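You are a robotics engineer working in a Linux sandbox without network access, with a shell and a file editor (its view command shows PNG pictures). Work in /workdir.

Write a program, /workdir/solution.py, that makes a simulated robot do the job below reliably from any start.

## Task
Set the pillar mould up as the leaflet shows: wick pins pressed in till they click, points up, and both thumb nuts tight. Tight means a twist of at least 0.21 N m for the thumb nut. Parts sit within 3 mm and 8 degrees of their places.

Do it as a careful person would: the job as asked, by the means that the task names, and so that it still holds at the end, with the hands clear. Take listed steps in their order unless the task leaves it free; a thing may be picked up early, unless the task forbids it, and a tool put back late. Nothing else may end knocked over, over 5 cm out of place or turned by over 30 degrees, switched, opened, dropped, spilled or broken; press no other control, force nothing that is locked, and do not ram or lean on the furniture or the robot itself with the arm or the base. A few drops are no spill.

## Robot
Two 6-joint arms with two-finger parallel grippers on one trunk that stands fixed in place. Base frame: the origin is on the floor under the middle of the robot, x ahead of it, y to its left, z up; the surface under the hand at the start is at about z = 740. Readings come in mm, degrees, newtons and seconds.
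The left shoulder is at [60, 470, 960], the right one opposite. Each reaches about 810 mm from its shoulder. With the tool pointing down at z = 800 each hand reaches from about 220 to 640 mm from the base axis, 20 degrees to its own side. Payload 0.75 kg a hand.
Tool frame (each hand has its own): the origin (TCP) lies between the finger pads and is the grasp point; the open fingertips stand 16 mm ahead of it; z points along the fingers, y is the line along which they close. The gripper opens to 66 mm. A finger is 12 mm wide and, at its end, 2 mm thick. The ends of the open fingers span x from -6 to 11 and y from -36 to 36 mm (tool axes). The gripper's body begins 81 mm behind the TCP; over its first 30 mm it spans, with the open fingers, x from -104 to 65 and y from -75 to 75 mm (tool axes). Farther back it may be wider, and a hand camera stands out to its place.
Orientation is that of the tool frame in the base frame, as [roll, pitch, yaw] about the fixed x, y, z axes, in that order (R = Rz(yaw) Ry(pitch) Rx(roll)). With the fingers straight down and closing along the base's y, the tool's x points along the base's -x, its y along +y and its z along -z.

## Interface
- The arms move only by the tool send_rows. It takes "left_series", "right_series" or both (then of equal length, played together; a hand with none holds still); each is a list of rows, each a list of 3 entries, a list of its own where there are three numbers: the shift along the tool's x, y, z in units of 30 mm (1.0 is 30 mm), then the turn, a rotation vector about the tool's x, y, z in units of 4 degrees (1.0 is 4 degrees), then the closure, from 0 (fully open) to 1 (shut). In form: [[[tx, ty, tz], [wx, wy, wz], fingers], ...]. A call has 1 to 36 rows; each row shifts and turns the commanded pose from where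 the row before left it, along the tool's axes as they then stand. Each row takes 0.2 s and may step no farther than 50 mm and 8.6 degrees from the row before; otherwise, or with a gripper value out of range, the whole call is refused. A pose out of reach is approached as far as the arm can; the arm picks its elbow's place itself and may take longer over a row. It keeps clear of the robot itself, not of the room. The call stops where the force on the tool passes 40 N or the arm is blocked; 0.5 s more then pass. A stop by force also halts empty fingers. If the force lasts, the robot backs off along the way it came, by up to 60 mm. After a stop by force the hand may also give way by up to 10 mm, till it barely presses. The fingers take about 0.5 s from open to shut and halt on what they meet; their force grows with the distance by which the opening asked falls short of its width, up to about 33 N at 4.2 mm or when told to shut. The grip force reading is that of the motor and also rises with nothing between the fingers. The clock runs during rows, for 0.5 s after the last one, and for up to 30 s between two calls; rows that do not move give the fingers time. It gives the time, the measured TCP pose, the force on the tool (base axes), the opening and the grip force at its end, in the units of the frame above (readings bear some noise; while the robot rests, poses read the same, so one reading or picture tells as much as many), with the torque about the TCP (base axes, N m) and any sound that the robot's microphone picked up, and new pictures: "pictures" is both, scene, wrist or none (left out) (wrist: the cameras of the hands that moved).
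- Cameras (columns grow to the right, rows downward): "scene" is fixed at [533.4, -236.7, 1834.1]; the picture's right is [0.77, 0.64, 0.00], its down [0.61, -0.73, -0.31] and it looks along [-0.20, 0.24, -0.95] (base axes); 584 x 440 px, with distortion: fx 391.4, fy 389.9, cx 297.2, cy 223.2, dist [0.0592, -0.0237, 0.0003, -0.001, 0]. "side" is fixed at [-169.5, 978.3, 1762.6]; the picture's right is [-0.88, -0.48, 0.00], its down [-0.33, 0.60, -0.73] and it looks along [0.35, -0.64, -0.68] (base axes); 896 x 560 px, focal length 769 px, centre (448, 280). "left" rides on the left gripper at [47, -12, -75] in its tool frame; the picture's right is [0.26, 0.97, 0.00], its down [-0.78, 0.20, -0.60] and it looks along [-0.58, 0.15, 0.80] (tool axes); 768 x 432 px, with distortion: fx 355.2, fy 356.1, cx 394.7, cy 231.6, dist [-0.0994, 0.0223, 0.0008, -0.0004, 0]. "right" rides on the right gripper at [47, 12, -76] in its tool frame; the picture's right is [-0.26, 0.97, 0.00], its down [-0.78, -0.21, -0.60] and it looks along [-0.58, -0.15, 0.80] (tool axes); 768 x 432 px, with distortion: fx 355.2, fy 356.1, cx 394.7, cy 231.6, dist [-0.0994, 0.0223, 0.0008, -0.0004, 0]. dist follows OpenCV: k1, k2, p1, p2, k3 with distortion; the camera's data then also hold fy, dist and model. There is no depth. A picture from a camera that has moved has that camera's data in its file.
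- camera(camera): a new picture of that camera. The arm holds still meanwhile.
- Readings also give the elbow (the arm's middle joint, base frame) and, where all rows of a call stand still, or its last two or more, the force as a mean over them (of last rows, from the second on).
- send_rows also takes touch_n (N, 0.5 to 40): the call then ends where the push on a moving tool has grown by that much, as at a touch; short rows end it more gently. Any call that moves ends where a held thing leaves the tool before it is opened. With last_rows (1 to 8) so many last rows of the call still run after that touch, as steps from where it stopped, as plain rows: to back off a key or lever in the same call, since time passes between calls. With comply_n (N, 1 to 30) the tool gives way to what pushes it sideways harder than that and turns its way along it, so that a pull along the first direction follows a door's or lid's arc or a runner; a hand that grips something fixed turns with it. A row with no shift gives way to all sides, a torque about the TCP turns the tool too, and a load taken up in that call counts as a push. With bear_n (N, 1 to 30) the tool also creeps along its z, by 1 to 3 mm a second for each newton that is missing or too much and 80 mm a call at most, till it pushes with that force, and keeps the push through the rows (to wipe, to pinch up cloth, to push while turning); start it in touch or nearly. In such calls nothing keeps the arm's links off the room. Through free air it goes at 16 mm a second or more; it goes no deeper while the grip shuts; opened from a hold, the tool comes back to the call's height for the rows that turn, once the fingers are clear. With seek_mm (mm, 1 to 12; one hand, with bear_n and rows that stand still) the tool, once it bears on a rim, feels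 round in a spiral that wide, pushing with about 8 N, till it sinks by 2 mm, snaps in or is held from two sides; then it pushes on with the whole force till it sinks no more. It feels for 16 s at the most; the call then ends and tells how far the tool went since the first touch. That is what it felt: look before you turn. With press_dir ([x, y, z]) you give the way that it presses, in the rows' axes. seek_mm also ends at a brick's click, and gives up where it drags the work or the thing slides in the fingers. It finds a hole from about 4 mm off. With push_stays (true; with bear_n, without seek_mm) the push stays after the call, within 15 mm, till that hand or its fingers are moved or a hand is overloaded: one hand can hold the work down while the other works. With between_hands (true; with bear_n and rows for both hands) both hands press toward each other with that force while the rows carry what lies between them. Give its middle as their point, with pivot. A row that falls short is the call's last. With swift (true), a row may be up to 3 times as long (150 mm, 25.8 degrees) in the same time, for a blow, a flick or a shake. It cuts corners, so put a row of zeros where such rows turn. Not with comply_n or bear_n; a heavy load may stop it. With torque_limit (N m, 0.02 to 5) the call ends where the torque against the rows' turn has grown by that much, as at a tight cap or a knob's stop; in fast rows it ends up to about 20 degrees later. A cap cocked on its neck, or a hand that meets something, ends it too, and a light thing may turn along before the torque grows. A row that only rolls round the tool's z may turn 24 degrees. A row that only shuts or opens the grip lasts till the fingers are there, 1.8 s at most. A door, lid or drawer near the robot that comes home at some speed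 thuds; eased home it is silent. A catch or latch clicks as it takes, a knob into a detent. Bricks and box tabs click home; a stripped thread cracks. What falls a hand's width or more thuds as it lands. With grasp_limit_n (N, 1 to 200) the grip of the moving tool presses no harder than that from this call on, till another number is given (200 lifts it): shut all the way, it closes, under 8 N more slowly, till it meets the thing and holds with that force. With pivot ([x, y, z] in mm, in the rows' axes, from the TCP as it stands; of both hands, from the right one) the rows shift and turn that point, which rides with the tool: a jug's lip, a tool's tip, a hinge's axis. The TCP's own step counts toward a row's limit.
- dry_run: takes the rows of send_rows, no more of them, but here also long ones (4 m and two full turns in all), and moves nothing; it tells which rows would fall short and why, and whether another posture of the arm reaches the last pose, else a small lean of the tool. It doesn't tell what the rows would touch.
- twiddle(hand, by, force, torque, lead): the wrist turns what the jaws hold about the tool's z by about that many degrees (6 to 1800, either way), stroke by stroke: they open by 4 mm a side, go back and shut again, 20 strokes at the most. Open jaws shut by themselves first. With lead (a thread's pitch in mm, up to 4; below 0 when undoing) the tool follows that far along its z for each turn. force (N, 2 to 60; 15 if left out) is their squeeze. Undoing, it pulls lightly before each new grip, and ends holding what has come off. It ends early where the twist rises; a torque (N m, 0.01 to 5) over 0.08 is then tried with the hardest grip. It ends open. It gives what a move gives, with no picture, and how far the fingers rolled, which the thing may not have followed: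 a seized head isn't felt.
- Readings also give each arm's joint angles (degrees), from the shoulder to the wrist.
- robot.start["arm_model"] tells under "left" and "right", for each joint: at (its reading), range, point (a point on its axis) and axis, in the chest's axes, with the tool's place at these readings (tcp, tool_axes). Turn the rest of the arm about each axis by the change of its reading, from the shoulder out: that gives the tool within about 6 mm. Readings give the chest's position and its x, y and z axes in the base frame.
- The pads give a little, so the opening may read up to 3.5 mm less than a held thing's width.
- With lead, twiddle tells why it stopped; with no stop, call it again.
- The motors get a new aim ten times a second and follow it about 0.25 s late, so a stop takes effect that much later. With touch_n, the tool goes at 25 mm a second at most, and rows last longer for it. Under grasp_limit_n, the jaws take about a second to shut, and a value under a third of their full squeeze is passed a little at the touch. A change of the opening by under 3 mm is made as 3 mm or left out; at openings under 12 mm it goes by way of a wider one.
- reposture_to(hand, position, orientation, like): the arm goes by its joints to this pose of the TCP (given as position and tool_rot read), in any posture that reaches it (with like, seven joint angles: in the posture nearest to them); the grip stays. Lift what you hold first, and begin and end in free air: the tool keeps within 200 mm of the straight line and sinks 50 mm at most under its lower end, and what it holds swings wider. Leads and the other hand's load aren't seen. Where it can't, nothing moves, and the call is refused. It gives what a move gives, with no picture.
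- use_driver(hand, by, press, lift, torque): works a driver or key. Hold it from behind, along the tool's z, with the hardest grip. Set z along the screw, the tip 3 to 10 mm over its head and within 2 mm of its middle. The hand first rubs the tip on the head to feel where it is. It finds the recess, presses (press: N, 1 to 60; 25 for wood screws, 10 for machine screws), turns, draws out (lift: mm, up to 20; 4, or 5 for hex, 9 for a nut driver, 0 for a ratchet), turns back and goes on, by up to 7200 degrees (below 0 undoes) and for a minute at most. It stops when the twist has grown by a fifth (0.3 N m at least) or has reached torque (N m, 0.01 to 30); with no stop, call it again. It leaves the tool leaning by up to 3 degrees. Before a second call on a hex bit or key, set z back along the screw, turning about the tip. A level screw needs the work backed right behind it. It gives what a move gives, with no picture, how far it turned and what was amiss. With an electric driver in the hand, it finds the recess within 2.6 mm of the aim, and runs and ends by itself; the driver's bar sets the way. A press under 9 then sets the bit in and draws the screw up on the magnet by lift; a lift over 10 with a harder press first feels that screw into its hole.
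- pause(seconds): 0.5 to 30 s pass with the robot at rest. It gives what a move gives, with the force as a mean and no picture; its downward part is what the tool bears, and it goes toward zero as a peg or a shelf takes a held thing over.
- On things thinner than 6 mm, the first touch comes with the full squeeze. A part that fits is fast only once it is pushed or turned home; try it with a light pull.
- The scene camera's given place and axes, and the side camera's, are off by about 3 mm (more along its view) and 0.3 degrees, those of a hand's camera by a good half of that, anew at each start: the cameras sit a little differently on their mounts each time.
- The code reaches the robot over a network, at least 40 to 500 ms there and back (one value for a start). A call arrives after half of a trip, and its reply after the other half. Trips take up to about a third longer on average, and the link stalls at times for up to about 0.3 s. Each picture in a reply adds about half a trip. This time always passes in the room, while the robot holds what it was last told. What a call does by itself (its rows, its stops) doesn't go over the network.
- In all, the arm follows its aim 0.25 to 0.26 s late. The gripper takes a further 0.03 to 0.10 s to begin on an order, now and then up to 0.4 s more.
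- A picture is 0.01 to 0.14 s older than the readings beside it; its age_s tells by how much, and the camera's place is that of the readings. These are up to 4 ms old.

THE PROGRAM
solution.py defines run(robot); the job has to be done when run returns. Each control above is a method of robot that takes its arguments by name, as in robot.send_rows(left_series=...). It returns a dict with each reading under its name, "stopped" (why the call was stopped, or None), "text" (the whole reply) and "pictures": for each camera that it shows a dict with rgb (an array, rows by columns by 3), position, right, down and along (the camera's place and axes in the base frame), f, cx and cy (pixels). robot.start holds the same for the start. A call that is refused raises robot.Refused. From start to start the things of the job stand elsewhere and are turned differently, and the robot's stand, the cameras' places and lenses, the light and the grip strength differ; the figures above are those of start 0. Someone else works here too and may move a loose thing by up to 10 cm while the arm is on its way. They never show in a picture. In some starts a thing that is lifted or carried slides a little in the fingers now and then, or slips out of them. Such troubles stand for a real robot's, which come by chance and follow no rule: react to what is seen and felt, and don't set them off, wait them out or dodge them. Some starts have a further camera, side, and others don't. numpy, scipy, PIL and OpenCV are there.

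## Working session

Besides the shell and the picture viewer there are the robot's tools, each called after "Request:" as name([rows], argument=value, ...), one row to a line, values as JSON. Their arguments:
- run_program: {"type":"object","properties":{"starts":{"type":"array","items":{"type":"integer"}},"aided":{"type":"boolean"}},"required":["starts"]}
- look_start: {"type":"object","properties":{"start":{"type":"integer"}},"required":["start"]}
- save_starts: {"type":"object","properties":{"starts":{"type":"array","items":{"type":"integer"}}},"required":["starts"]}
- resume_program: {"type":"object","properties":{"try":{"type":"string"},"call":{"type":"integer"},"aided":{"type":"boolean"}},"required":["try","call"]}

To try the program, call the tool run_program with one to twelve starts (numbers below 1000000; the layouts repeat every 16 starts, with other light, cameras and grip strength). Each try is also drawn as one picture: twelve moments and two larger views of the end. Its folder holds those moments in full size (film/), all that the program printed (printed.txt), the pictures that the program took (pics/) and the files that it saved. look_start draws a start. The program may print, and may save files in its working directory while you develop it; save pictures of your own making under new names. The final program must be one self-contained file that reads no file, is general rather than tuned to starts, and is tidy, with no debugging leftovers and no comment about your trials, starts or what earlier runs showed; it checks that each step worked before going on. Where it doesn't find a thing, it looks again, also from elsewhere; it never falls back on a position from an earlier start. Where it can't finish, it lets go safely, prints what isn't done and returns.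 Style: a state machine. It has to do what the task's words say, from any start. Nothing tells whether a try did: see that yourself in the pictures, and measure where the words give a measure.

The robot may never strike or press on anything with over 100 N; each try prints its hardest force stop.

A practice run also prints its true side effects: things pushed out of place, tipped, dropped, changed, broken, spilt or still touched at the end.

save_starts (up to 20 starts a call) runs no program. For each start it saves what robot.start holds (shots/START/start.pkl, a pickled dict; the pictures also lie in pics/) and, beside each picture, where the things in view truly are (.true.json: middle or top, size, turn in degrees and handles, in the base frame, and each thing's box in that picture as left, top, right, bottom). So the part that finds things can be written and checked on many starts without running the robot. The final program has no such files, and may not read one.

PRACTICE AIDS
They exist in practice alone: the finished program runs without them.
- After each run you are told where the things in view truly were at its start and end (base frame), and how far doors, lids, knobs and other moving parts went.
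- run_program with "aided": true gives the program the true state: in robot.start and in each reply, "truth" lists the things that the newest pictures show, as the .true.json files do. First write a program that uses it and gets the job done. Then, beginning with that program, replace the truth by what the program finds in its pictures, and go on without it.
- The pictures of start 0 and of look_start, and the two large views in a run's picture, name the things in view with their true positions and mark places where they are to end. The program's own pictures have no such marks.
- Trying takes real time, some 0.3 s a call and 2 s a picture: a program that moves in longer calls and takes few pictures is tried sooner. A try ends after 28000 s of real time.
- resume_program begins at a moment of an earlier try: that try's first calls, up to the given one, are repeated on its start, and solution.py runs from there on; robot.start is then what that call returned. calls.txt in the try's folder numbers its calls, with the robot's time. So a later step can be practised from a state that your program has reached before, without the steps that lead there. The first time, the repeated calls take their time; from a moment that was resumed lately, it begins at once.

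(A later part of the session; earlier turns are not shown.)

```bash
cd /workdir; cat src/30_arm.py src/40_room.py
```

```text
# ---------------------------------------------------------------- one arm

DOWN = np.diag([-1.0, 1.0, -1.0])
UPPER_ARM, FOREARM, HAND = np.array([59.55, 0.0, 300.0]), 300.0, 199.7
JOINT_RANGE = np.array([[-170, 170], [-95, 68], [36, 165], [-165, 165], [8, 122], [-168, 168]])
JOINT_PLAY = np.array([0.3, 2.1, 0.8, 0.3, 0.3, 0.35])
JOINT_STIFFNESS = np.radians([130.0, 130.0, 231.0, 30.0, 70.0, 15.0])
FULL_OPENING, ARM_SPAN = 66.0, 578.0


class Trouble(Exception):
    """A step did not work."""


class Arm:
    """Drives one arm. Friction lets each joint rest anywhere in a band about its aim; the aims make up for that."""

    def __init__(self, robot, side):
        self.robot, self.side = robot, side
        self.mirror = 1 if side == "right" else -1
        self.shoulder = np.array([60.0, -470.0 * self.mirror, 960.0])
        self.offsets = np.zeros(6)
        self.sag, self.play = np.array([0, 0.5, 0, 0, 0, 0]), JOINT_PLAY.copy()
        self.closure, self.load, self.hold, self.clicked = 0.0, None, None, False
        self.read(robot.start)
        self.aim = self.joints.copy()
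        self.mount = inv(self.tool) @ View(robot.start["pictures"][side]).place

    def links(self, joints):
        """The elbow, the wrist and the tool's pose."""
        turn = rot_z(self.mirror * joints[0]) @ rot_y(joints[1])
        elbow = self.shoulder + turn @ UPPER_ARM
        turn = turn @ rot_y(joints[2])
        wrist = elbow + FOREARM * turn[:, 2]
        turn = turn @ rot_z(self.mirror * joints[3]) @ rot_y(joints[4]) @ rot_z(self.mirror * joints[5])
        return elbow, wrist, pose(wrist + HAND * turn[:, 2], turn)

    def forward(self, joints):
        return self.links(joints)[2]

    def inverse(self, tool):
        """Joint angles for a pose; the elbow comes out straight where the pose is too far."""
        wrist = tool[:3, 3] - HAND * tool[:3, 2] - self.shoulder
        upper, crank = norm(UPPER_ARM), np.arctan2(UPPER_ARM[0], UPPER_ARM[2])
        bend = np.arccos(np.clip((wrist @ wrist - upper ** 2 - FOREARM ** 2) / (2 * upper * FOREARM), -1, 1))
        lean = np.arctan2(norm(wrist[:2]), wrist[2]) - np.arctan2(FOREARM * np.sin(bend), upper + FOREARM * np.cos(bend))
        rest = (rot_z(bearing(wrist)) @ rot_y(np.degrees(lean + bend))).T @ tool[:3, :3]
        return np.array([self.mirror * bearing(wrist), np.degrees(lean - crank), np.degrees(bend + crank),
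                         self.mirror * bearing(rest[:2, 2]), np.degrees(np.arccos(np.clip(rest[2, 2], -1, 1))),
                         self.mirror * bearing((-rest[2, 0], rest[2, 1]))])

    def solve(self, tool):
        return self.inverse(tool) - self.offsets

    def reaches(self, tool, margin=0.0):
        """Whether the joints get to a pose with so many degrees to spare, and the hand is then off the robot's body."""
        joints = self.solve(tool)
        within = (joints > JOINT_RANGE[:, 0] + margin * np.array([1, 1, 2, 1, 1, 1])) & (joints < JOINT_RANGE[:, 1] - margin)
        return bool(within.all() and tool[0, 3] > 150 and norm((tool[:3, 3] - self.shoulder)[:2]) > 150)

    def jacobian(self, joints):
        """Shift (mm) and turn (degrees) of the tool for a degree of each joint."""
        here = self.forward(joints)
        moved = [self.forward(joints + 0.01 * step) for step in np.eye(6)]
        return np.array([np.r_[there[:3, 3] - here[:3, 3], rotvec(there[:3, :3] @ here[:3, :3].T)] for there in moved]).T / 0.01

    @property
    def tool(self):
        return self.forward(self.joints + self.offsets)

    @property
    def cargo(self):
        return self.load and (self.load.model, self.hold)

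    def bulk(self):
        """The corners of the fingers, the gripper with its camera, and the links."""
        joints, cube = [self.shoulder - 100 * Z_AXIS, *self.links(self.joints)[:2]], box(*[(-50, 50)] * 3)
        return ([apply(self.tool, solid.corners) for solid in fingers(self.opening) + GRIPPER]
                + [apply(self.tool @ self.mount, cube)] + [np.vstack([a + cube, b + cube]) for a, b in zip(joints, joints[1:])])

    def read(self, reply):
        turn = Rotation.from_euler("xyz", reply[self.side + "_tool_rot"], degrees=True).as_matrix()
        self.joints = self.inverse(pose(reply[self.side + "_position"], turn))
        self.opening = reply[self.side + "_gripper_width"]
        self.twist = -turn[:, 2] @ reply[self.side + "_wrist_torque"]

    def send_rows(self, rows, **options):
        """Tells whether all rows were run."""
        for first in range(0, len(rows), 36):
            series, way = rows[first:first + 36], [self.forward(self.aim)]
            reply = self.robot.send_rows(**{self.side + "_series": series}, **options)
            self.read(reply)
            self.clicked |= bool(re.search("heard.*(snap|click)", reply["text"]))
            stopped = reply["stopped"] or "out of reach" in reply["text"]
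            for shift, turn, _ in series:
                way.append(way[-1] @ pose(np.multiply(shift, 30), rot(np.multiply(turn, 4))))
            self.aim = self.joints.copy() if stopped else self.inverse(way[-1])
            if self.load and not self.holds(self.load.model.width):
                thing, self.load, points = self.load, None, np.array(way)[:, :3, 3]
                thing.lose(points[max(np.linalg.norm(points - self.tool[:3, 3], axis=1).argmin() - 3, 0)], fallen=True)
                raise Trouble("the %s slipped out" % thing.model.name)
            if stopped:
                return False
        return True

    def holds(self, width):
        return -min(0.7 * width, 4.5) < self.opening - width < 2 + 0.15 * width

    def send(self, aims):
        """Runs through joint aims, a row or more for each."""
        rows, last = [], self.forward(self.aim)
        for aim in aims:
            goal = self.forward(aim)
            twist = twist_of(inv(last) @ goal)
            count = int(max(norm(twist[:3]) / 48, norm(twist[3:]) / 8.4)) + 1
            for step in range(count):
                shift = rot(-twist[3:] * step / count) @ twist[:3] / count
                rows.append([(shift / 30).tolist(), (twist[3:] / count / 4).tolist(), self.closure])
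            last = goal
        if not self.send_rows(rows):
            raise Trouble("the %s arm was stopped" % self.side)

    def roll(self, angle, step, **options):
        """Turns the last joint alone, clockwise as seen along the fingers."""
        count = int(abs(angle) / step) + 1
        return self.send_rows([[[0, 0, 0], [0, 0, turn / 4], self.closure] for turn in [float(angle) / count] * count + [0]], **options)

    def follow(self, path, learn=True):
        """Moves the joints along a path, taking up each joint's play before it has to turn."""
        start = last = self.joints
        lean = np.clip(2 * (self.aim + self.sag - self.joints) / self.play, -0.6, 0.6)
        aims = []
        for joints in path:
            lean, before = np.where(np.abs(joints - last) > 0.01, np.sign(joints - last), lean), lean
            if not aims and (np.abs(lean - before) * self.play).max() > 1:
                aims.append(last - self.sag + 0.4 * lean * self.play)
            aims.append(joints - self.sag + 0.5 * lean * self.play)
            last = joints
        self.send(aims + aims[-1:])
        if learn:
            miss = (self.joints - last) * (np.abs(lean) == 1)
            if np.abs(last - start).max() > 4:
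                self.sag += miss
            else:
                self.sag += 0.5 * miss
                self.play = np.clip(self.play - 0.2 * lean * miss, 0.6 * JOINT_PLAY, 1.7 * JOINT_PLAY)

    def nudge(self, goal, point=(0, 0, 0), slack=(0.3, 0.3, 1.0, 0.6, 0.6, 0.4)):
        """A small correction of the tool's point, by those joints that are worth the risk of moving them."""
        tool, slopes = self.tool, self.jacobian(self.joints + self.offsets)
        slopes[:3] += np.cross(np.radians(slopes[3:].T), tool[:3, :3] @ point).T
        slopes /= np.array(slack)[:, None]
        error = np.r_[apply(goal, point) - apply(tool, point), rotvec(goal[:3, :3] @ tool[:3, :3].T)] / slack
        lean = self.aim + self.sag - self.joints
        options = []
        for used in itertools.product((0, 1), repeat=6):
            step = np.linalg.lstsq(slopes * used, error, rcond=None)[0] * used
            doubt = np.where(step * lean < 0, 0.05 + 0.06 * self.play, 0.04) * used
            options.append((norm(error - slopes @ step) ** 2 + norm(slopes * doubt) ** 2, step))
        self.follow([self.joints + min(options[1:], key=lambda option: option[0])[1]])

    def glide(self, goal, step=15.0, learn=True):
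        """Moves the tool along a straight line."""
        start = self.tool
        twist = twist_of(inv(start) @ goal)
        count = int(max(norm(twist[:3]) / step, norm(twist[3:]) / 6)) + 1
        self.follow([self.solve(start @ from_twist(twist * (k + 1) / count)) for k in range(count)], learn)

    def settle(self, goal, point=(0, 0, 0), across=0.6, along=1.5, tries=8):
        """Nudges the tool's point to within so many mm of its goal, sideways and in height."""
        for _ in range(tries):
            miss = apply(goal, point) - apply(self.tool, point)
            if norm(miss[:2]) < across and abs(miss[2]) < along and norm(twist_of(inv(goal) @ self.tool)[3:]) < 1:
                return True
            self.nudge(goal, point, (across / 2, across / 2, along / 2, 0.5, 0.5, 0.4))
        return False

    def swung(self, tool, point, height):
        """The pose that the tool gets when the shoulder alone brings its point to this height."""
        joints = self.inverse(tool)
        for _ in range(3):
            spot = apply(self.forward(joints), point)
            joints[1] += np.degrees((spot[2] - height) / norm((spot - self.shoulder)[:2]))
        return self.forward(joints)

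    def line_up(self, goal, point, floor, across, turn):
        """Nudges the tool's point, above floor, till a swing of the shoulder alone takes it to goal."""
        for _ in range(10):
            above = self.swung(goal, point, max(apply(self.tool, point)[2], floor))
            lean, twist = np.split(np.abs(twist_of(inv(above) @ self.tool)[3:]), [2])
            if norm(apply(above, point) - apply(self.tool, point)) < across and norm(lean) < 0.8 and twist < turn:
                break
            self.nudge(above, point, (across / 2, across / 2, 1, 0.5, 0.5, turn / 2))

    def swing(self, point, *heights):
        """Lowers the tool's point by the shoulder alone, which adds no side play. Tells the height that it got to."""
        self.follow([self.solve(self.swung(self.tool, point, height)) for height in heights], False)
        return apply(self.tool, point)[2]

    def touch_down(self, goal, height):
        """Lowers the tool from a height above goal till it rests on something. Tells whether that is about at goal."""
        origin, level = np.zeros(3), goal[2, 3]
        self.glide(self.swung(goal, origin, level + height), 6)
        self.line_up(goal, origin, level + height - 3, 0.8, 1.0)
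        for aim in level + np.arange(height - 6, -15, -3):
            if self.swing(origin, aim) > aim + 5:
                break
        self.press(self.tool, 0.5)
        return abs(self.tool[2, 3] - level) < 11

    def press(self, goal, force):
        """Pushes down on what the tool rests on, and keeps the tool over goal."""
        joints = self.solve(at_height(goal, self.tool[2, 3]))
        slopes = self.jacobian(joints)
        torque = -force * np.degrees(slopes[2]) / 1000
        lean = np.clip(np.linalg.solve(slopes, [0, 0, -20, 0, 0, 0]), -1, 1) * (force > 0)
        aim = joints - self.sag + 0.5 * lean * self.play + torque / JOINT_STIFFNESS
        self.send([(self.aim + aim) / 2, aim, aim])

    def grip(self, opening):
        self.closure, self.load = float(np.clip(1 - opening / FULL_OPENING, 0, 1)), None
        self.send([self.aim] * 2)

    def look(self):
        """A picture of the hand's camera, with the camera's corrected place."""
        view = View(self.robot.camera(camera=self.side)["pictures"][self.side], self.bulk()[:4])
        view.place = self.tool @ self.mount
        return view


# ---------------------------------------------------------------- the things on the table, and ways between them

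class Thing:
    """A thing that stands on the table, rides on a carrier, or has fallen. It has no seat while its place is not known."""

    def __init__(self, model, seat=None, carrier=None):
        self.model, self.home, self.last_seen, self.point_evidence = model, seat, None, 0.0
        self.put(seat, carrier)

    def put(self, seat, carrier=None, fallen=False):
        self.seat, self.carrier, self.fallen = seat, carrier, fallen
        self.foot = TABLE + (seat[2, 3] if carrier else 0)

    def lay(self, place):
        if lean_of(place) < 6 and abs(place[2, 3] - TABLE) < 6:
            self.put(at_height(levelled(place), TABLE))
        else:
            self.put(place, fallen=True)

    def lose(self, last_seen, fallen):
        self.put(None, fallen=fallen)
        self.last_seen, self.point_evidence = last_seen, 0.0

    @property
    def known(self):
        return (self.carrier or self).seat is not None

    @property
    def place(self):
        return self.carrier.place @ self.seat if self.carrier else self.seat

    @place.setter
    def place(self, place):
        self.seat = inv(self.carrier.place) @ place if self.carrier else place

    @property
    def position(self):
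        return self.place[:3, 3]

    @property
    def middle(self):
        return apply(self.place, self.model.centre)

    @property
    def resting(self):
        """The pose that a grasp is planned for. A bar that has rolled over an edge is righted by the jaws."""
        if not self.fallen:
            return levelled(self.place)
        roll = bearing(self.place[2, [2, 1]]) * (self.model is BAR)
        place = self.place @ pose(BAR.centre, rot((-roll, 0, 0))) @ pose(-BAR.centre)
        return raised(place, max(TABLE - apply(place, self.model.cloud)[:, 2].min(), 0))


def gap(a_b, solids_a, cloud_b, solids_b):
    """Distance between two groups of solids, with b's edges given as points."""
    cloud, corners = apply(a_b, cloud_b), apply(inv(a_b), np.vstack([solid.corners for solid in solids_a]))
    return min([solid.distance(cloud).min() for solid in solids_a] + [solid.distance(corners).min() for solid in solids_b])


def pointing(yaw, tilt=0.0):
    """Tool axes: the fingers point down, and by tilt towards the heading yaw, away from the camera's side."""
    return rot_z(yaw) @ rot_y(-tilt) @ DOWN


class Room:
    """What is known about the things, and moves of an arm that keep clear of them."""

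    def __init__(self):
        self.inventory = [Thing(model) for model in (LEAFLET, BASE, BOARD, BLOCK, *TUBES.values())]
        self.leaflet, self.base, self.board, self.block = self.inventory[:4]
        self.inventory += [Thing(part, pose(at), holder) for holder in (self.board, self.block) for part, at in STOCK[holder.model]]
        self.bounds = None

    @property
    def things(self):
        return [thing for thing in self.inventory if thing.known]

    def of(self, *models):
        return [thing for thing in self.things if thing.model in models]

    def spare(self, part):
        return [thing for thing in self.of(part) if thing.carrier is not self.base]

    def levels(self, point):
        """The heights that a part at about this point may rest on, from the lowest up."""
        column = np.linspace((*point[:2], TABLE), point + 15 * Z_AXIS, 40)
        tops = [thing.foot + solid.corners[:, 2].max() for thing in self.things for solid in thing.model.solids
                if solid.distance(apply(inv(thing.place), column)).min() < 6]
        return [TABLE] + sorted(top for top in tops if top < point[2] + 15)

    def clearance(self, arm, tool, jaws, ignore=(), load=None):
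        """Distance of the forearm, the gripper and a load (model, pose in the tool) from everything else."""
        elbow, wrist, _ = arm.links(arm.inverse(tool))
        forearm = np.linspace(elbow, wrist, 5)
        groups = [(tool, jaws + GRIPPER, 260.0)]
        if load:
            groups.append((tool @ load[1], load[0].solids, load[0].radius + 30))
        least = 100.0
        for place, solids, radius in groups:
            corners = apply(place, np.vstack([solid.corners for solid in solids]))
            least = min(least, corners[:, 2].min() - TABLE, *(solid.distance(corners).min() for solid in TRUNK))
            for thing in self.things:
                if thing not in ignore and norm(thing.position - place[:3, 3]) < radius + thing.model.radius:
                    least = min(least, gap(inv(place) @ thing.place, solids, thing.model.cloud, thing.model.solids))
                    if thing.model is LEAFLET:
                        least = min(least, thing.model.solids[0].distance(apply(inv(thing.place), forearm)).min() - 45)
        return least

    def routes(self, arm, goal):
        """Ever wider ways to goal, as lists of joint angles."""
        def above(tool, height, back):
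            inward, below = unit((arm.shoulder - tool[:3, 3]) * (1, 1, 0)), arm.solve(tool)
            tool = pose(inward * back) @ raised(tool, max(height - tool[2, 3], 0))
            for _ in range(20):
                if arm.solve(tool)[2] < JOINT_RANGE[2, 0]:
                    tool = pose(inward * 8) @ tool
            joints = np.clip(arm.solve(tool), *JOINT_RANGE.T)
            wrist_flips = np.abs(joints - below)[[3, 5]].max() > 60
            return np.r_[joints[:3], below[3:]] if wrist_flips else joints

        low = min(arm.tool[2, 3], goal[2, 3])
        if norm(goal[:2, 3] - arm.tool[:2, 3]) < 30:
            yield [arm.joints, arm.solve(goal)]
        else:
            low = max(low, TABLE + POST_TOP + 15 + max(16, arm.load.model.grip if arm.load else 0))
        for back, height in itertools.product((0, 70, 140), np.arange(low, max(1100, low + 50), 40)):
            yield [arm.joints, above(arm.tool, height, back), above(goal, height, back), arm.solve(goal)]

    def travel(self, arm, goal, margin=18.0):
        jaws, ends = fingers(arm.opening), np.array([arm.tool[:3, 3], goal[:3, 3]])
        best, best_path = margin / 3, None
        for route in self.routes(arm, goal):
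            path = np.vstack([np.linspace(a, b, int(np.abs((b - a) / (1.5, 1.5, 2, 3, 3, 3.5)).max()) + 2)[1:]
                              for a, b in zip(route, route[1:])])
            least = margin
            for joints in path[np.argsort(np.arange(len(path)) % 5, kind="stable")]:
                tool = arm.forward(joints + arm.offsets)
                allowance = max(0.0, margin - 0.3 * np.linalg.norm(ends - tool[:3, 3], axis=1).min())
                least = min(least, self.clearance(arm, tool, jaws, [arm.load], arm.cargo) + allowance)
                if least <= best:
                    break
            if least > best:
                best, best_path = least, path
            if best >= margin:
                break
        if best_path is None:
            raise Trouble("no clear way for the %s arm" % arm.side)
        for _, leg in itertools.groupby(best_path[::-1][::2][::-1], lambda joints: norm(arm.forward(joints)[:3, 3] - ends[1]) < 55):
            arm.follow(list(leg))

    def riders(self, thing):
        """The parts on the base, which count as a part of it when it is looked for."""
        return [rider for rider in self.things if thing is self.base is rider.carrier]

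    def marks(self, thing):
        plain = [rider for rider in self.riders(thing) if rider.model in (BAR, *TUBES.values())]
        return thing.model.marks + [rider.model.marks[0].moved(rider.seat) for rider in plain]

    def covers(self, view, arm, target):
        """Every solid that may hide the target in this view, with its pose in the camera's frame."""
        cam_room, riders = inv(view.place), self.riders(target)
        found = [(inv(arm.mount), solid) for solid in fingers(arm.opening)]
        for thing in self.things:
            place = inv(arm.mount) @ arm.hold if thing is arm.load else cam_room @ thing.place
            found += [(None, solid.moved(thing.seat)) if thing in riders else (None if thing is target else place, solid)
                      for solid in thing.model.solids]
        return found

    def match(self, view, arm, thing, place, radius, turns, lean, pivot=np.eye(4)):
        """The best fit of a thing near a place, after a level shift and turn. Its lean may change by about so much."""
        marks, covers, middle = self.marks(thing), self.covers(view, arm, thing), pose(thing.model.centre, place[:3, :3].T)
        start = sweep(view, inv(view.place) @ place, marks, covers, radius, turns, 2.0 if radius < 15 else 3.0, pivot @ middle)
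        return fit_outline(view, start, marks, covers, start, (6, 6, 1.4 + lean / 3, lean, lean, 4), (7, 4, 2.5, 2.5), middle)

    def sight(self, view, arm, thing, radius=10.0, turns=(0,), pivot=np.eye(4), share=0.6):
        """Finds a thing near its known place, and notes where it is. Tells how well it fits, or 0."""
        fit, known, lean = Fit(None), at_height(thing.resting, thing.foot), 0.3
        if thing.fallen:
            known, lean, radius, turns, share = thing.place, 1.5, 14.0, range(-6, 7, 2), 0.55
        elif thing.model is PIN:
            return self.sight_pin(view, arm, thing)
        for rise in (0, -4, 4):
            other = self.match(view, arm, thing, raised(known, rise), radius, turns, lean, pivot)
            fit = other if other.good(fit.share + 0.05) else fit
            if fit.good(0.88):
                break
        if not fit.good(share):
            return 0
        thing.place = view.place @ fit.pose
        return fit.share + fit.only([0]).share

    def refine(self, view, arm, thing, marks, slack):
        """Corrects a thing's place by a little, if enough of the marks shows."""
        start = inv(view.place) @ thing.place
        fit = fit_outline(view, start, marks, self.covers(view, arm, thing), start, slack, (5, 2.5, 2.5))
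        if fit.good(0.6, 12):
            thing.place = view.place @ fit.pose

    def sight_pin(self, view, arm, pin):
        """Finds a pin that leans in its hole in the block."""
        covers, prior = self.covers(view, arm, pin), inv(view.place) @ pin.place
        mouth, fits = pose((0, 0, 26)), []
        for lean in [np.zeros(3), *ring(3, 0, 4)]:
            start = sweep(view, prior @ mouth @ pose(rotation=rot(lean)) @ inv(mouth), PIN.marks, covers, 4, pixels=2.0)
            fits.append(fit_outline(view, start, PIN.marks, covers, prior, (1.5, 1.5, 1, 2, 2, 0.01), (9, 6, 4, 2.5), mouth))
        fit = max(fits, key=lambda fit: fit.share + 0.05 * (fit is fits[0]))
        if fit.good():
            pin.place = view.place @ fit.pose
        return fit.good()

    def check_point(self, view, pin):
        """Tells whether a lying pin has its point at the supposed end. If not, notes that it lies the other way round."""
        def bluntness(place):
            side = unit(np.cross((inv(place) @ view.place)[:3, 3], Z_AXIS))
            points = np.arange(92, 124, 0.5)[:, None, None] * Z_AXIS + np.arange(-6, 6.1, 0.5)[:, None] * side
            pixels = view.project(apply(inv(view.place) @ place, points))
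            if np.any((pixels[:48] < 0) | (pixels[:48] > view.size)):
                return 0.63
            slopes = np.gradient(view.colours(pixels, 0.6), axis=1).reshape(len(points), -1)
            steps = np.linalg.norm(slopes[15:55] - slopes[12:52], axis=1)
            end = slopes[steps.argmax():]
            return steps.max() / norm(end[:6].mean(0) - end[19:23].mean(0))

        flipped = pin.place @ pose(2 * PIN.centre, rot_y(180))
        evidence = pin.point_evidence / 2 + np.clip(bluntness(flipped) - bluntness(pin.place), -0.4, 0.4)
        pin.place, pin.point_evidence = pin.place if evidence >= 0 else flipped, abs(evidence)
        return evidence >= 0

    def identify(self, view, arm, things, place):
        """Notes which of the things, if any, stands at about this place."""
        results = []
        for thing in things:
            before, turns = thing.seat, range(-12, 13, 3) if thing.model.period >= 180 else np.arange(0, thing.model.period, 7.5)
            thing.put(place)
            results.append((self.sight(view, arm, thing, 24, turns, share=thing.model.plainness), thing.place, thing))
            thing.put(before)
        share, place, thing = max(results, key=lambda result: result[0])
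        if share:
            thing.put(place)
```

```bash
cd /workdir; cat dev/g.sh; bash dev/g.sh 037_start112 290 325 200; echo; bash dev/g.sh 037_start128 264 305 200
```

```text
#!/bin/bash
# g.sh RUN from to : compact log lines
f=$(ls -d /workdir/runs/*$1 | tail -1)/log.txt
awk -v a=$2 -v b=$3 '$1>=a && $1<=b' $f | grep -v " camera " | sed -E 's/ +/ /g; s/\[ /[/g; s/\. / /g; s/\.\]/]/g; s/ t[0-9]+//' | cut -c1-${4:-170}
290 fit base 0.95 199 d [0.5 0.8 -0.9 0.1 -0.1 0.1]
291 grip<pull<<genexpr> l [259.2 129.9 918.3] F [7 -10 -2] T 0.02 w 25.9 0 
292 nudge<settle<pull l [255.1 129.4 914.6] F [-0 1 3] T -0.02 w 25.9 0 
293 glide<pull<<genexpr> l [257.6 129.8 882.5] F [1 -2 6] T -0.11 w 25.9 0 
294 grip<pull<<genexpr> l [257.6 129.6 881.9] F [0 0 9] T -0.14 w 7.4 22 
295 pull<<genexpr><pull l [252.5 95.2 883 ] F [-19 18 9] T 0.01 w 8.0 21 
296 pull<<genexpr><pull l [260.9 59.9 880.5] F [-16 17 8] T 0.06 w 8.6 22 
297 pull<<genexpr><pull l [274.5 27.8 879.3] F [-13 15 4] T 0.2 w 8.6 22 
298 pull<<genexpr><pull l [280.8 -4.5 878.5] F [-10 17 2] T 0.2 w 8.3 21 
299 pull<<genexpr><pull l [287.3 -35.9 878 ] F [-6 22 -1] T 0.15 w 8.0 22 
300 pull<<genexpr><pull l [287.5 -73.1 877.4] F [-5 26 -2] T 0.1 w 8.0 22 
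301 pull<<genexpr><pull l [284.1 -110.4 877.1] F [-9 32 -2] T 0.03 w 7.7 22 
302 pull<<genexpr><pull l [283.6 -109.9 877.6] F [15 -26 -0] T -0.01 w 7.7 22 
303 press<pull<<genexpr> l [283.1 -108.3 877.5] F [-13 29 -2] T 0.04 w 7.4 22 
304 grip<pull<<genexpr> l [284.3 -109.9 879.9] F [-10 23 -3] T 0.11 w 25.6 0 
305 glide<pull<<genexpr> l [285.6 -112.7 928 ] F [-10 22 -5] T -0.01 w 25.6 0 
306 grip<pull<<genexpr> l [286 -113 928.3] F [4 -9 3] T -0.04 w 65.6 0 
307 travel<travel<inspect l [296.4 10.6 928.8] F [9 -17 -1] T -0.02 w 65.6 0 
308 travel<travel<inspect l [290 67.6 945.3] F [7 -15 -0] T 0.0 w 65.6 0 
309 fit base 0.38 89 d [-1.2 -1.1 -0.6 -0 0.1 -0.7]
309 fit base 0.38 83 d [-0.5 -3.7 2.1 0.1 0 -1.2]
309 fit base 0.36 89 d [0.2 2.7 -3.1 -0.1 -0 0.9]
310 travel<travel<inspect l [311.8 63 949.1] F [-8 12 -4] T 0.01 w 65.6 0 
311 travel<travel<inspect l [364.4 64.8 960.5] F [-13 14 -3] T 0.08 w 65.6 0 
312 fit base 0.25 82 d [-0.9 0.1 -0.6 -0 0.1 -0.2]
312 fit base 0.25 80 d [-1.9 -0.5 2 0.1 -0.1 0.4]
312 fit base 0.15 37 d [-1.6 0.4 0.4 0 -0.1 0.4]
312 ## !! pull: the base is not where it was pulled to
313 press<back_off<recover l [365.1 65.1 961.3] F [4 -3 2] T -0.04 w 65.6 0 
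314 grip<back_off<recover l [365.1 65.1 961.3] F [2 -3 1] T -0.05 w 65.6 0 
315 glide<back_off<recover l [364.9 64.3 1021.3] F [-13 16 -7] T 0.01 w 65.6 0 
316 travel<park<travel l [280.8 424.2 1081.5] F [11 -3 5] T 0.01 w 65.6 0 
317 travel<park<travel l [237.1 462.1 1061.3] F [10 -1 4] T -0.03 w 65.6 0 
318 travel<travel<inspect r [287.3 -186.7 993.9] F [-5 -10 -4] T -0.03 w 65.9 0 
319 travel<travel<inspect r [261.9 -141.5 980.9] F [-6 -11 -1] T -0.04 w 65.9 0 
320 fit base 0.91 213 d [-1.2 3 -0.2 0.2 0.1 -2 ]
320 ## search [[213.0, -538.0], [760.0, 546.0]] [('leafl', 659, 63, -91), ('base', 367, 3, -153), ('parts', 382, -253, -112), ('pin b', 506, 332, 87)]
320 ## choose PULL [-122 75 180]
321 grip<pull<<genexpr> l [235.5 463.3 1060.7] F [5 -1 1] T 0.02 w 65.6 0 
322 travel<park<travel r [280.2 -430.6 1051.4] F [11 4 4] T -0.02 w 65.9 0 
323 travel<park<travel r [233.1 -479.3 1057.2] F [10 1 4] T 0.0 w 65.9 0 
324 travel<travel<pull l [487.9 107.6 935.6] F [-15 14 -2] T 0.01 w 65.6 0 
325 travel<travel<pull l [476.3 55.9 913.6] F [-14 16 -2] T 0.02 w 65.6 0 

264 fit base 0.99 265 d [-0.3 -0.4 0.5 -0.1 0.1 0.6]
264 ## pull True [381.98 147.53 740.49] -175.6 [([382.0, 145.0, 809.0], -176.0, 0)]
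264 ## choose PULL [122 90 240]
265 grip<pull<<genexpr> l [276.4 214.6 945.2] F [6 -9 -1] T -0.05 w 65.5 0 
266 travel<travel<pull l [272 189.1 931.3] F [-8 8 -3] T 0.03 w 65.5 0 
267 travel<travel<pull l [264.7 132.5 914.6] F [-10 11 -1] T 0.12 w 65.5 0 
268 fit base 0.81 59 d [-0.4 0.4 -0.2 0.1 -0 -0.1]
268 fit base 0.83 60 d [-2.5 0.1 2.6 0.1 -0.2 -0.1]
268 fit base 0.84 62 d [3.2 0.4 -2.9 -0 0.1 0.1]
269 grip<pull<<genexpr> l [265 132.3 914.7] F [-8 9 1] T 0.1 w 25.7 0 
270 nudge<settle<pull l [263.1 132 915.3] F [-8 10 -1] T 0.18 w 25.7 0 
271 glide<pull<<genexpr> l [263 131 884.1] F [2 -1 5] T -0.18 w 25.7 0 
272 nudge<settle<pull l [261.9 131.6 880.8] F [4 -3 4] T -0.15 w 25.7 0 
273 grip<pull<<genexpr> l [261.8 132.1 880.5] F [7 -4 6] T -0.19 w 7.2 30 
274 pull<<genexpr><pull l [264.6 103.2 885.6] F [-11 19 15] T -0.34 w 9.8 31 
275 pull<<genexpr><pull l [270.5 63 885 ] F [-8 17 15] T -0.32 w 14.6 30 
276 press<pull<<genexpr> l [271.5 63.5 885.5] F [10 -5 9] T -0.1 w 13.9 31 
277 grip<pull<<genexpr> l [272 64.1 884.8] F [1 2 2] T 0.04 w 26.4 1 
278 glide<pull<<genexpr> l [272.2 65.8 912.6] F [1 -1 -9] T 0.12 w 25.9 0 
279 grip<pull<<genexpr> l [272.1 65 914.6] F [-2 2 -8] T 0.07 w 66.0 0 
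280 travel<travel<inspect l [280.1 131.3 936.3] F [10 -13 -0] T -0.06 w 66.0 0 
281 travel<travel<inspect l [282 184.7 944.7] F [9 -10 -0] T 0.01 w 66.0 0 
282 fit base 0.35 76 d [0.3 -0.9 0.8 -0 -0.1 -1.7]
282 fit base 0.34 77 d [0.2 -3.1 3.1 0.1 0 0.1]
282 fit base 0.36 76 d [0.1 -0.1 -1.6 -0.2 -0.2 -1.5]
283 travel<travel<inspect l [310.4 165.6 956.7] F [-9 10 -3] T 0.0 w 66.0 0 
284 travel<travel<inspect l [356.1 144.1 978 ] F [-12 13 -4] T 0.05 w 66.0 0 
285 fit base 0.31 98 d [0.1 -0.3 0.1 -0.1 0 -0.6]
285 fit base 0.31 98 d [0.5 0.1 2.9 -0 -0.1 -0.4]
285 fit base 0.31 96 d [-0.7 0.1 -2.9 -0.1 -0 -0.5]
285 ## !! pull: the base is not where it was pulled to
286 travel<travel<inspect l [330.4 154.5 966.3] F [11 -11 2] T -0.08 w 66.0 0 
287 travel<travel<inspect l [283.3 184.4 948.1] F [9 -11 1] T -0.05 w 66.0 0 
288 fit base 0.97 255 d [-0.5 -1.5 0.2 0.2 0.2 0.9]
288 ## search [[220.0, -537.0], [761.0, 546.0]] [('leafl', 660, 66, -91), ('base', 380, 141, -173), ('parts', 383, -252, -112), ('pin b', 505, 332, 86)]
288 ## choose PULL [122 90 225]
289 grip<pull<<genexpr> l [282.6 184.6 947.8] F [8 -7 -1] T -0.05 w 66.0 0 
290 travel<travel<pull l [277.2 170.8 936.2] F [-8 9 -2] T -0.02 w 66.0 0 
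291 travel<travel<pull l [261.1 121.8 914.8] F [-9 10 -2] T 0.1 w 66.0 0 
292 fit base 0.91 139 d [-0.2 0.1 -1 0.1 0.2 0.1]
293 grip<pull<<genexpr> l [261.4 121.5 914.9] F [-6 8 -0] T 0.02 w 25.9 0 
294 nudge<settle<pull l [258 121.7 916.2] F [10 -12 -1] T -0.08 w 25.9 0 
295 glide<pull<<genexpr> l [258.6 121.5 883.5] F [2 -2 6] T -0.15 w 25.9 0 
296 nudge<settle<pull l [257.7 122.2 880 ] F [-0 -0 4] T -0.11 w 25.9 0 
297 grip<pull<<genexpr> l [258 121.8 879.2] F [2 -2 6] T -0.13 w 7.2 31 
298 pull<<genexpr><pull l [259.1 90.6 879.5] F [-11 18 6] T -0.06 w 7.2 30 
299 pull<<genexpr><pull l [267.1 53.1 884 ] F [-12 19 9] T 0.16 w 10.1 31 
300 pull<<genexpr><pull l [272.2 21.2 876.2] F [-3 4 -1] T 0.1 w 0.0 24 stopped in row 6 (left hand): the held thing left the tool; the commanded pose is now the measured one
300 ## !! pull: the left arm was stopped
301 press<back_off<recover l [272 20.7 875.6] F [4 -6 0] T -0.08 w 0.0 24 
302 grip<back_off<recover l [272.3 20.9 875.6] F [1 -3 -1] T -0.04 w 19.9 0 
303 glide<back_off<recover l [270.6 21.4 933.5] F [0 -0 -7] T 0.1 w 19.9 0 
304 travel<travel<inspect l [282.5 125.2 948.7] F [8 -12 0] T -0.05 w 19.9 0 
305 travel<travel<inspect l [280.2 180 945.7] F [8 -12 -1] T 0.03 w 19.9 0 
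```

```bash
cd /workdir; ls runs | tail -60 | tr '\n' ' '; echo; for r in runs/03[1-7]*; do awk -v r=$r '/grip<pull/ && / w +[0-9]\./ {print r, $0}' $r/log.txt | sed -E 's/ +/ /g' | cut -c1-130; done; cat dev/mm.py
```

```text
031_start48 031_start49 031_start50 031_start51 031_start52 031_start53 031_start55 031_start59 031_start60 031_start61 031_start62 031_start63 032_start0 032_start10 032_start11 032_start14 032_start2 032_start3 032_start5 032_start7 032_start8 032_start9 033_start8 034_start65 034_start67 034_start68 034_start69 034_start70 034_start71 034_start72 034_start73 034_start74 034_start76 034_start77 034_start78 035_start101 035_start103 035_start104 035_start105 035_start106 035_start107 035_start109 035_start110 035_start111 035_start96 035_start98 035_start99 036_start0 037_start112 037_start114 037_start115 037_start120 037_start121 037_start122 037_start123 037_start125 037_start126 037_start127 037_start128 037_start137 
runs/031_start48 309 grip<pull<<genexpr> r t506 [304.7 -17.9 872.9] F [ -9. -18. -1.] T 0.03 w 7.3 33 
runs/031_start49 97 grip<pull<<genexpr> l t214 [597.9 113.1 879.3] F [-17. 8. 1.] T 0.13 w 7.0 32 
runs/031_start49 368 grip<pull<<genexpr> l t762 [447.7 68. 877.3] F [-2. 2. 5.] T 0.1 w 7.2 33 
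runs/031_start49 393 grip<pull<<genexpr> r t816 [401.7 -76.7 878.7] F [-11. -12. 0.] T 0.0 w 7.2 33 
runs/031_start49 443 grip<pull<<genexpr> r t908 [ 393.3 -279.1 878.9] F [4. 2. 7.] T -0.03 w 7.0 32 
runs/031_start50 65 grip<pull<<genexpr> l t135 [373.3 133.3 875. ] F [1. 0. 7.] T -0.04 w 7.2 33 
runs/031_start50 308 grip<pull<<genexpr> r t539 [404.3 -0.1 879.9] F [-2. -4. 5.] T 0.02 w 7.0 32 
runs/031_start51 271 grip<pull<<genexpr> r t531 [341.6 21.4 877.4] F [-1. 0. 6.] T 0.07 w 7.3 24 
runs/031_start52 350 grip<pull<<genexpr> r t661 [380.5 30.8 879.8] F [-4. -9. 2.] T 0.03 w 7.1 32 
runs/031_start52 369 grip<pull<<genexpr> r t701 [409.7 -53.1 877.1] F [-6. -7. -1.] T 0.0 w 7.1 33 
runs/031_start53 397 grip<pull<<genexpr> r t753 [390.6 11.6 878.4] F [ 8. 15. 11.] T -0.16 w 7.2 33 
runs/031_start55 383 grip<pull<<genexpr> r t810 [ 366.2 -110.6 875.3] F [0. 0. 4.] T -0.03 w 7.2 32 
runs/031_start59 287 grip<pull<<genexpr> r t498 [425.9 59.9 877.1] F [3. 5. 8.] T -0.14 w 7.2 29 
runs/031_start60 404 grip<pull<<genexpr> r t694 [383.6 18.1 878.9] F [ 9. 14. 10.] T -0.04 w 7.0 33 
runs/031_start60 450 grip<pull<<genexpr> r t769 [ 397.1 -240.2 878.8] F [-8. -5. 0.] T -0.04 w 7.3 33 
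runs/031_start61 310 grip<pull<<genexpr> l t588 [437.2 34. 881.2] F [-4. 5. 2.] T -0.07 w 7.2 21 
runs/031_start61 333 grip<pull<<genexpr> r t636 [340.3 -89.4 878.8] F [2. 4. 6.] T -0.02 w 7.2 22 
runs/031_start63 322 grip<pull<<genexpr> r t649 [378.5 -1.7 874.9] F [4. 8. 6.] T -0.07 w 7.0 33 head pan, tilt: [1.5, 57.3]
runs/034_start65 106 grip<pull<<genexpr> l t222 [598.2 111.8 884. ] F [ 3. -2. 2.] T -0.22 w 7.1 33 
runs/034_start65 343 grip<pull<<genexpr> l t657 [450.1 68.2 877.2] F [ 0. -1. 6.] T 0.24 w 7.1 33 
runs/034_start65 372 grip<pull<<genexpr> r t712 [ 402.9 -120.6 880.2] F [-4. -5. 3.] T 0.06 w 7.4 32 
runs/034_start65 424 grip<pull<<genexpr> r t799 [ 397.1 -276.8 879.3] F [-1. -0. 6.] T 0.06 w 7.1 32 
runs/034_start67 299 grip<pull<<genexpr> r t541 [345.1 26.3 875.4] F [-0. -1. 2.] T 0.0 w 7.1 32 
runs/034_start67 320 grip<pull<<genexpr> l t588 [466.6 142.9 877.1] F [-11. 8. 0.] T 0.03 w 7.1 33 
runs/034_start68 345 grip<pull<<genexpr> r t577 [404.6 49.9 880. ] F [ -7. -13. -0.] T 0.03 w 7.1 33 
runs/034_start68 362 grip<pull<<genexpr> r t612 [412.6 -16.2 877.4] F [3. 5. 8.] T -0.01 w 7.1 32 
runs/034_start69 426 grip<pull<<genexpr> r t820 [397.5 18.3 879. ] F [-10. -16. 0.] T 0.06 w 7.2 33 
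runs/034_start70 120 grip<pull<<genexpr> l t266 [505.3 -16.8 881.1] F [-11. 16. 0.] T -0.17 w 7.3 33 
runs/034_start70 318 grip<pull<<genexpr> r t665 [463. 71.3 873.5] F [ -7. -13. 3.] T 0.13 w 7.3 33 
runs/034_start70 341 grip<pull<<genexpr> r t707 [ 514.9 -130. 875. ] F [3. 2. 5.] T -0.06 w 7.3 33 
runs/034_start70 406 grip<pull<<genexpr> r t833 [ 418.2 -299.5 876.1] F [-0. -0. 7.] T 0.0 w 7.3 33 
runs/034_start71 386 grip<pull<<genexpr> r t722 [ 326.3 -112.5 876.4] F [-2. -2. 5.] T -0.01 w 7.3 32 
runs/034_start72 303 grip<pull<<genexpr> l t531 [487.1 98.2 878.8] F [ 4. -4. 8.] T 0.12 w 7.2 23 
runs/034_start72 328 grip<pull<<genexpr> r t582 [328.6 -74.7 879.6] F [4. 7. 8.] T 0.0 w 7.2 22 
runs/034_start73 271 grip<pull<<genexpr> r t478 [299.9 103.3 873.7] F [0. 6. 4.] T -0.05 w 7.2 31 
runs/034_start76 487 grip<pull<<genexpr> r t817 [392.8 6.3 879.8] F [4. 6. 4.] T -0.01 w 7.0 32 
runs/034_start77 338 grip<pull<<genexpr> r t571 [373. -0.4 877.2] F [0. 1. 3.] T -0.06 w 7.1 33 
runs/034_start77 357 grip<pull<<genexpr> r t601 [357.4 -76.7 876. ] F [3. 4. 3.] T 0.02 w 7.1 32 
runs/034_start78 501 grip<pull<<genexpr> r t806 [317.9 -28.9 879.6] F [ 6. 11. 9.] T 0.02 w 7.4 24 
runs/035_start104 324 grip<pull<<genexpr> l t535 [485.6 98.9 877.9] F [-4. 1. 6.] T 0.08 w 7.0 33 
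runs/035_start104 348 grip<pull<<genexpr> r t584 [359.7 -49.3 879.1] F [-0. 0. 7.] T 0.05 w 7.0 33 
runs/035_start104 364 grip<pull<<genexpr> r t611 [347. -78.1 879.9] F [1. 3. 9.] T 0.06 w 7.0 32 
runs/035_start107 286 grip<pull<<genexpr> r t473 [427.9 57. 881.8] F [-3. -5. 6.] T -0.13 w 7.1 28 
runs/035_start107 404 grip<pull<<genexpr> l t685 [302.2 31.5 879. ] F [-3. 5. 3.] T -0.01 w 7.4 29 
runs/035_start111 329 grip<pull<<genexpr> r t503 [383.8 -7.1 873.5] F [-10. -14. 0.] T 0.01 w 7.2 25 
runs/035_start111 398 grip<pull<<genexpr> r t624 [ 347.9 -233.6 874.2] F [7. 5. 4.] T 0.02 w 7.2 26 
runs/035_start98 64 grip<pull<<genexpr> l t127 [373.1 133.8 874.3] F [-6. 6. 4.] T -0.01 w 7.2 32 
runs/035_start98 270 grip<pull<<genexpr> r t435 [402. 1.3 878.4] F [10. 18. 10.] T -0.1 w 7.2 33 
runs/035_start99 327 grip<pull<<genexpr> r t640 [340.2 24.4 876.6] F [-12. -21. 0.] T -0.01 w 7.2 33 
runs/037_start112 294 grip<pull<<genexpr> l t536 [257.6 129.6 881.9] F [0. 0. 9.] T -0.14 w 7.4 22 
runs/037_start112 330 grip<pull<<genexpr> l t617 [475.9 55.6 877.9] F [-8. 9. 3.] T -0.11 w 7.4 22 
runs/037_start112 352 grip<pull<<genexpr> l t660 [323.9 15.2 877.9] F [-2. 2. 5.] T -0.09 w 7.4 21 
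runs/037_start112 372 grip<pull<<genexpr> r t705 [311.5 -25.6 872.1] F [2. 2. 5.] T -0.02 w 7.0 21 
runs/037_start114 303 grip<pull<<genexpr> r t499 [408.5 -15.8 880.1] F [4. 9. 6.] T -0.12 w 7.3 30 
runs/037_start120 306 grip<pull<<genexpr> l t576 [485. 97.8 877.5] F [ 3. -4. 8.] T 0.04 w 7.2 26 
runs/037_start120 329 grip<pull<<genexpr> l t623 [376.4 181.5 877.6] F [-0. -1. 10.] T -0.02 w 7.2 26 
runs/037_start120 349 grip<pull<<genexpr> r t668 [348.7 -27.8 878.3] F [ -8. -12. 2.] T 0.02 w 7.2 26 
runs/037_start120 448 grip<pull<<genexpr> r t843 [ 349.3 -134.8 877.3] F [-7. -9. 0.] T 0.04 w 7.2 26 
runs/037_start121 238 grip<pull<<genexpr> r t392 [299.7 103.3 875.6] F [ -6. -28. 0.] T 0.15 w 7.2 33 
runs/037_start123 226 grip<pull<<genexpr> l t396 [498. 281.6 880.6] F [1. 0. 5.] T -0.03 w 7.1 31 
runs/037_start125 328 grip<pull<<genexpr> r t571 [343.2 5. 880.5] F [-4. -7. 1.] T 0.01 w 7.3 28 
runs/037_start126 336 grip<pull<<genexpr> r t536 [314. -29.1 877.8] F [ 7. 11. 9.] T 0.03 w 7.3 32 
runs/037_start127 335 grip<pull<<genexpr> r t691 [382.2 -3.3 878.4] F [5. 8. 5.] T 0.02 w 7.3 29 
runs/037_start127 355 grip<pull<<genexpr> r t734 [ 338.1 -134.5 877.9] F [1. 2. 6.] T 0.04 w 7.3 28 
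runs/037_start128 273 grip<pull<<genexpr> l t491 [261.8 132.1 880.5] F [ 7. -4. 6.] T -0.19 w 7.2 30 
runs/037_start128 297 grip<pull<<genexpr> l t537 [258. 121.8 879.2] F [ 2. -2. 6.] T -0.13 w 7.2 31 
runs/037_start128 315 grip<pull<<genexpr> l t574 [502.4 147.8 877.6] F [-5. 3. -1.] T 0.05 w 7.2 31 
runs/037_start128 351 grip<pull<<genexpr> l t647 [490.8 143.7 876.4] F [-7. 5. 3.] T 0.03 w 7.2 31 
runs/037_start128 374 grip<pull<<genexpr> r t695 [294.1 0.3 874.2] F [ 3. 8. 10.] T -0.04 w 7.2 30 
runs/037_start137 247 grip<pull<<genexpr> r t468 [299.9 103.4 876.5] F [ -5. -20. -0.] T 0.24 w 7.2 23 
# mm.py cols scale box run:n run:n ... : crops of fit overlays from several runs
import sys,cv2,glob,os,numpy as np
cols,sc,box,*ns=sys.argv[1:]; cols=int(cols); sc=float(sc); x,y,w,h=map(int,box.split(',')) if ',' in box else (0,0,1536,864); ims=[]
if os.path.exists('/workdir/tmp/a.png'): os.remove('/workdir/tmp/a.png')
for s in ns:
    if ':' in s: run,n=s.split(':')
    else: n=s
    d=sorted(glob.glob(f'/workdir/runs/*_start{run}'))[-1] if '_' not in run else glob.glob(f'/workdir/runs/{run}*')[0]
    im=cv2.imread(f'{d}/fit_{int(n):04d}.jpg')[y:y+h,x:x+w]; im=cv2.resize(im,None,fx=sc,fy=sc,interpolation=cv2.INTER_AREA if sc<1 else cv2.INTER_CUBIC)
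    cv2.putText(im,run+':'+n,(4,16),0,0.55,(0,255,255),1); ims.append(im)
H,W=ims[0].shape[:2]; M=np.zeros(((len(ims)+cols-1)//cols*H,cols*W,3),np.uint8)
for k,i in enumerate(ims): M[k//cols*H:k//cols*H+H,k%cols*W:k%cols*W+W]=i
cv2.imwrite('/workdir/tmp/a.png',M)awk: fatal: cannot open file `runs/033_start8/log.txt' for reading: No such file or directory
awk: fatal: cannot open file `runs/036_start0/log.txt' for reading: No such file or directory
```

```bash
cd /workdir/dev; python3 mm.py 3 0.42 all 037_start128:264 268 282 285 288 292 037_start112:290 309 312; grep -E "choose PULL|## pull" ../runs/037_start128/log.txt ../runs/037_start112/log.txt ../runs/031_start48/log.txt ../runs/035_start96/log.txt| cut -c1-200
```

```text
../runs/037_start128/log.txt:246 ## choose PULL [-122.   90.   60.]
../runs/037_start128/log.txt:264 ## pull True [381.98 147.53 740.49] -175.6 [([382.0, 145.0, 809.0], -176.0, 0)]
../runs/037_start128/log.txt:264 ## choose PULL [122.  90. 240.]
../runs/037_start128/log.txt:288 ## choose PULL [122.  90. 225.]
../runs/037_start128/log.txt:306 ## choose PULL [-122.   60.   15.]
../runs/037_start128/log.txt:324 ## pull True [384.21 125.32 740.43] -163.4 [([384.0, 123.0, 809.0], -164.0, 0)]
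../runs/037_start128/log.txt:324 ## choose PULL [122.  90.  90.]
../runs/037_start128/log.txt:343 ## pull True [395.45  75.28 739.89] -143.0 [([395.0, 74.0, 809.0], -143.0, 0)]
../runs/037_start128/log.txt:343 ## choose PULL [-122.  105.  135.]
../runs/037_start128/log.txt:363 ## pull True [333.63 116.67 740.3 ] -111.7 [([334.0, 115.0, 809.0], -112.0, 0)]
../runs/037_start128/log.txt:363 ## choose PULL [122.  15. 105.]
../runs/037_start128/log.txt:386 ## pull True [305.24  17.65 739.41] -105.2 [([306.0, 14.0, 809.0], -105.0, 0)]
../runs/037_start112/log.txt:287 ## choose PULL [122. 105. 240.]
../runs/037_start112/log.txt:320 ## choose PULL [-122.   75.  180.]
../runs/037_start112/log.txt:344 ## pull True [380.44 127.3  740.36] -117.5 [([381.0, 125.0, 809.0], -118.0, 0)]
../runs/037_start112/log.txt:344 ## choose PULL [122.   0.  45.]
../runs/037_start112/log.txt:362 ## pull True [361.53  87.82 739.98] -117.0 [([362.0, 86.0, 809.0], -117.0, 0)]
../runs/037_start112/log.txt:362 ## choose PULL [122.  15. 120.]
../runs/037_start112/log.txt:384 ## pull True [323.8  -25.95 739.32] -110.8 [([324.0, -29.0, 809.0], -111.0, 0)]
../runs/031_start48/log.txt:252 ## choose PULL [122. -90. 180.]
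../runs/031_start48/log.txt:274 ## pull True [370.15 226.37 741.22] 133.9 []
../runs/031_start48/log.txt:274 ## choose PULL [-122.  -90.  210.]
../runs/031_start48/log.txt:297 ## pull True [294.61 107.23 740.21] 91.2 []
../runs/031_start48/log.txt:297 ## choose PULL [-122.  -15.  135.]
../runs/031_start48/log.txt:321 ## pull True [277.25 -27.11 739.72] 84.1 []
```

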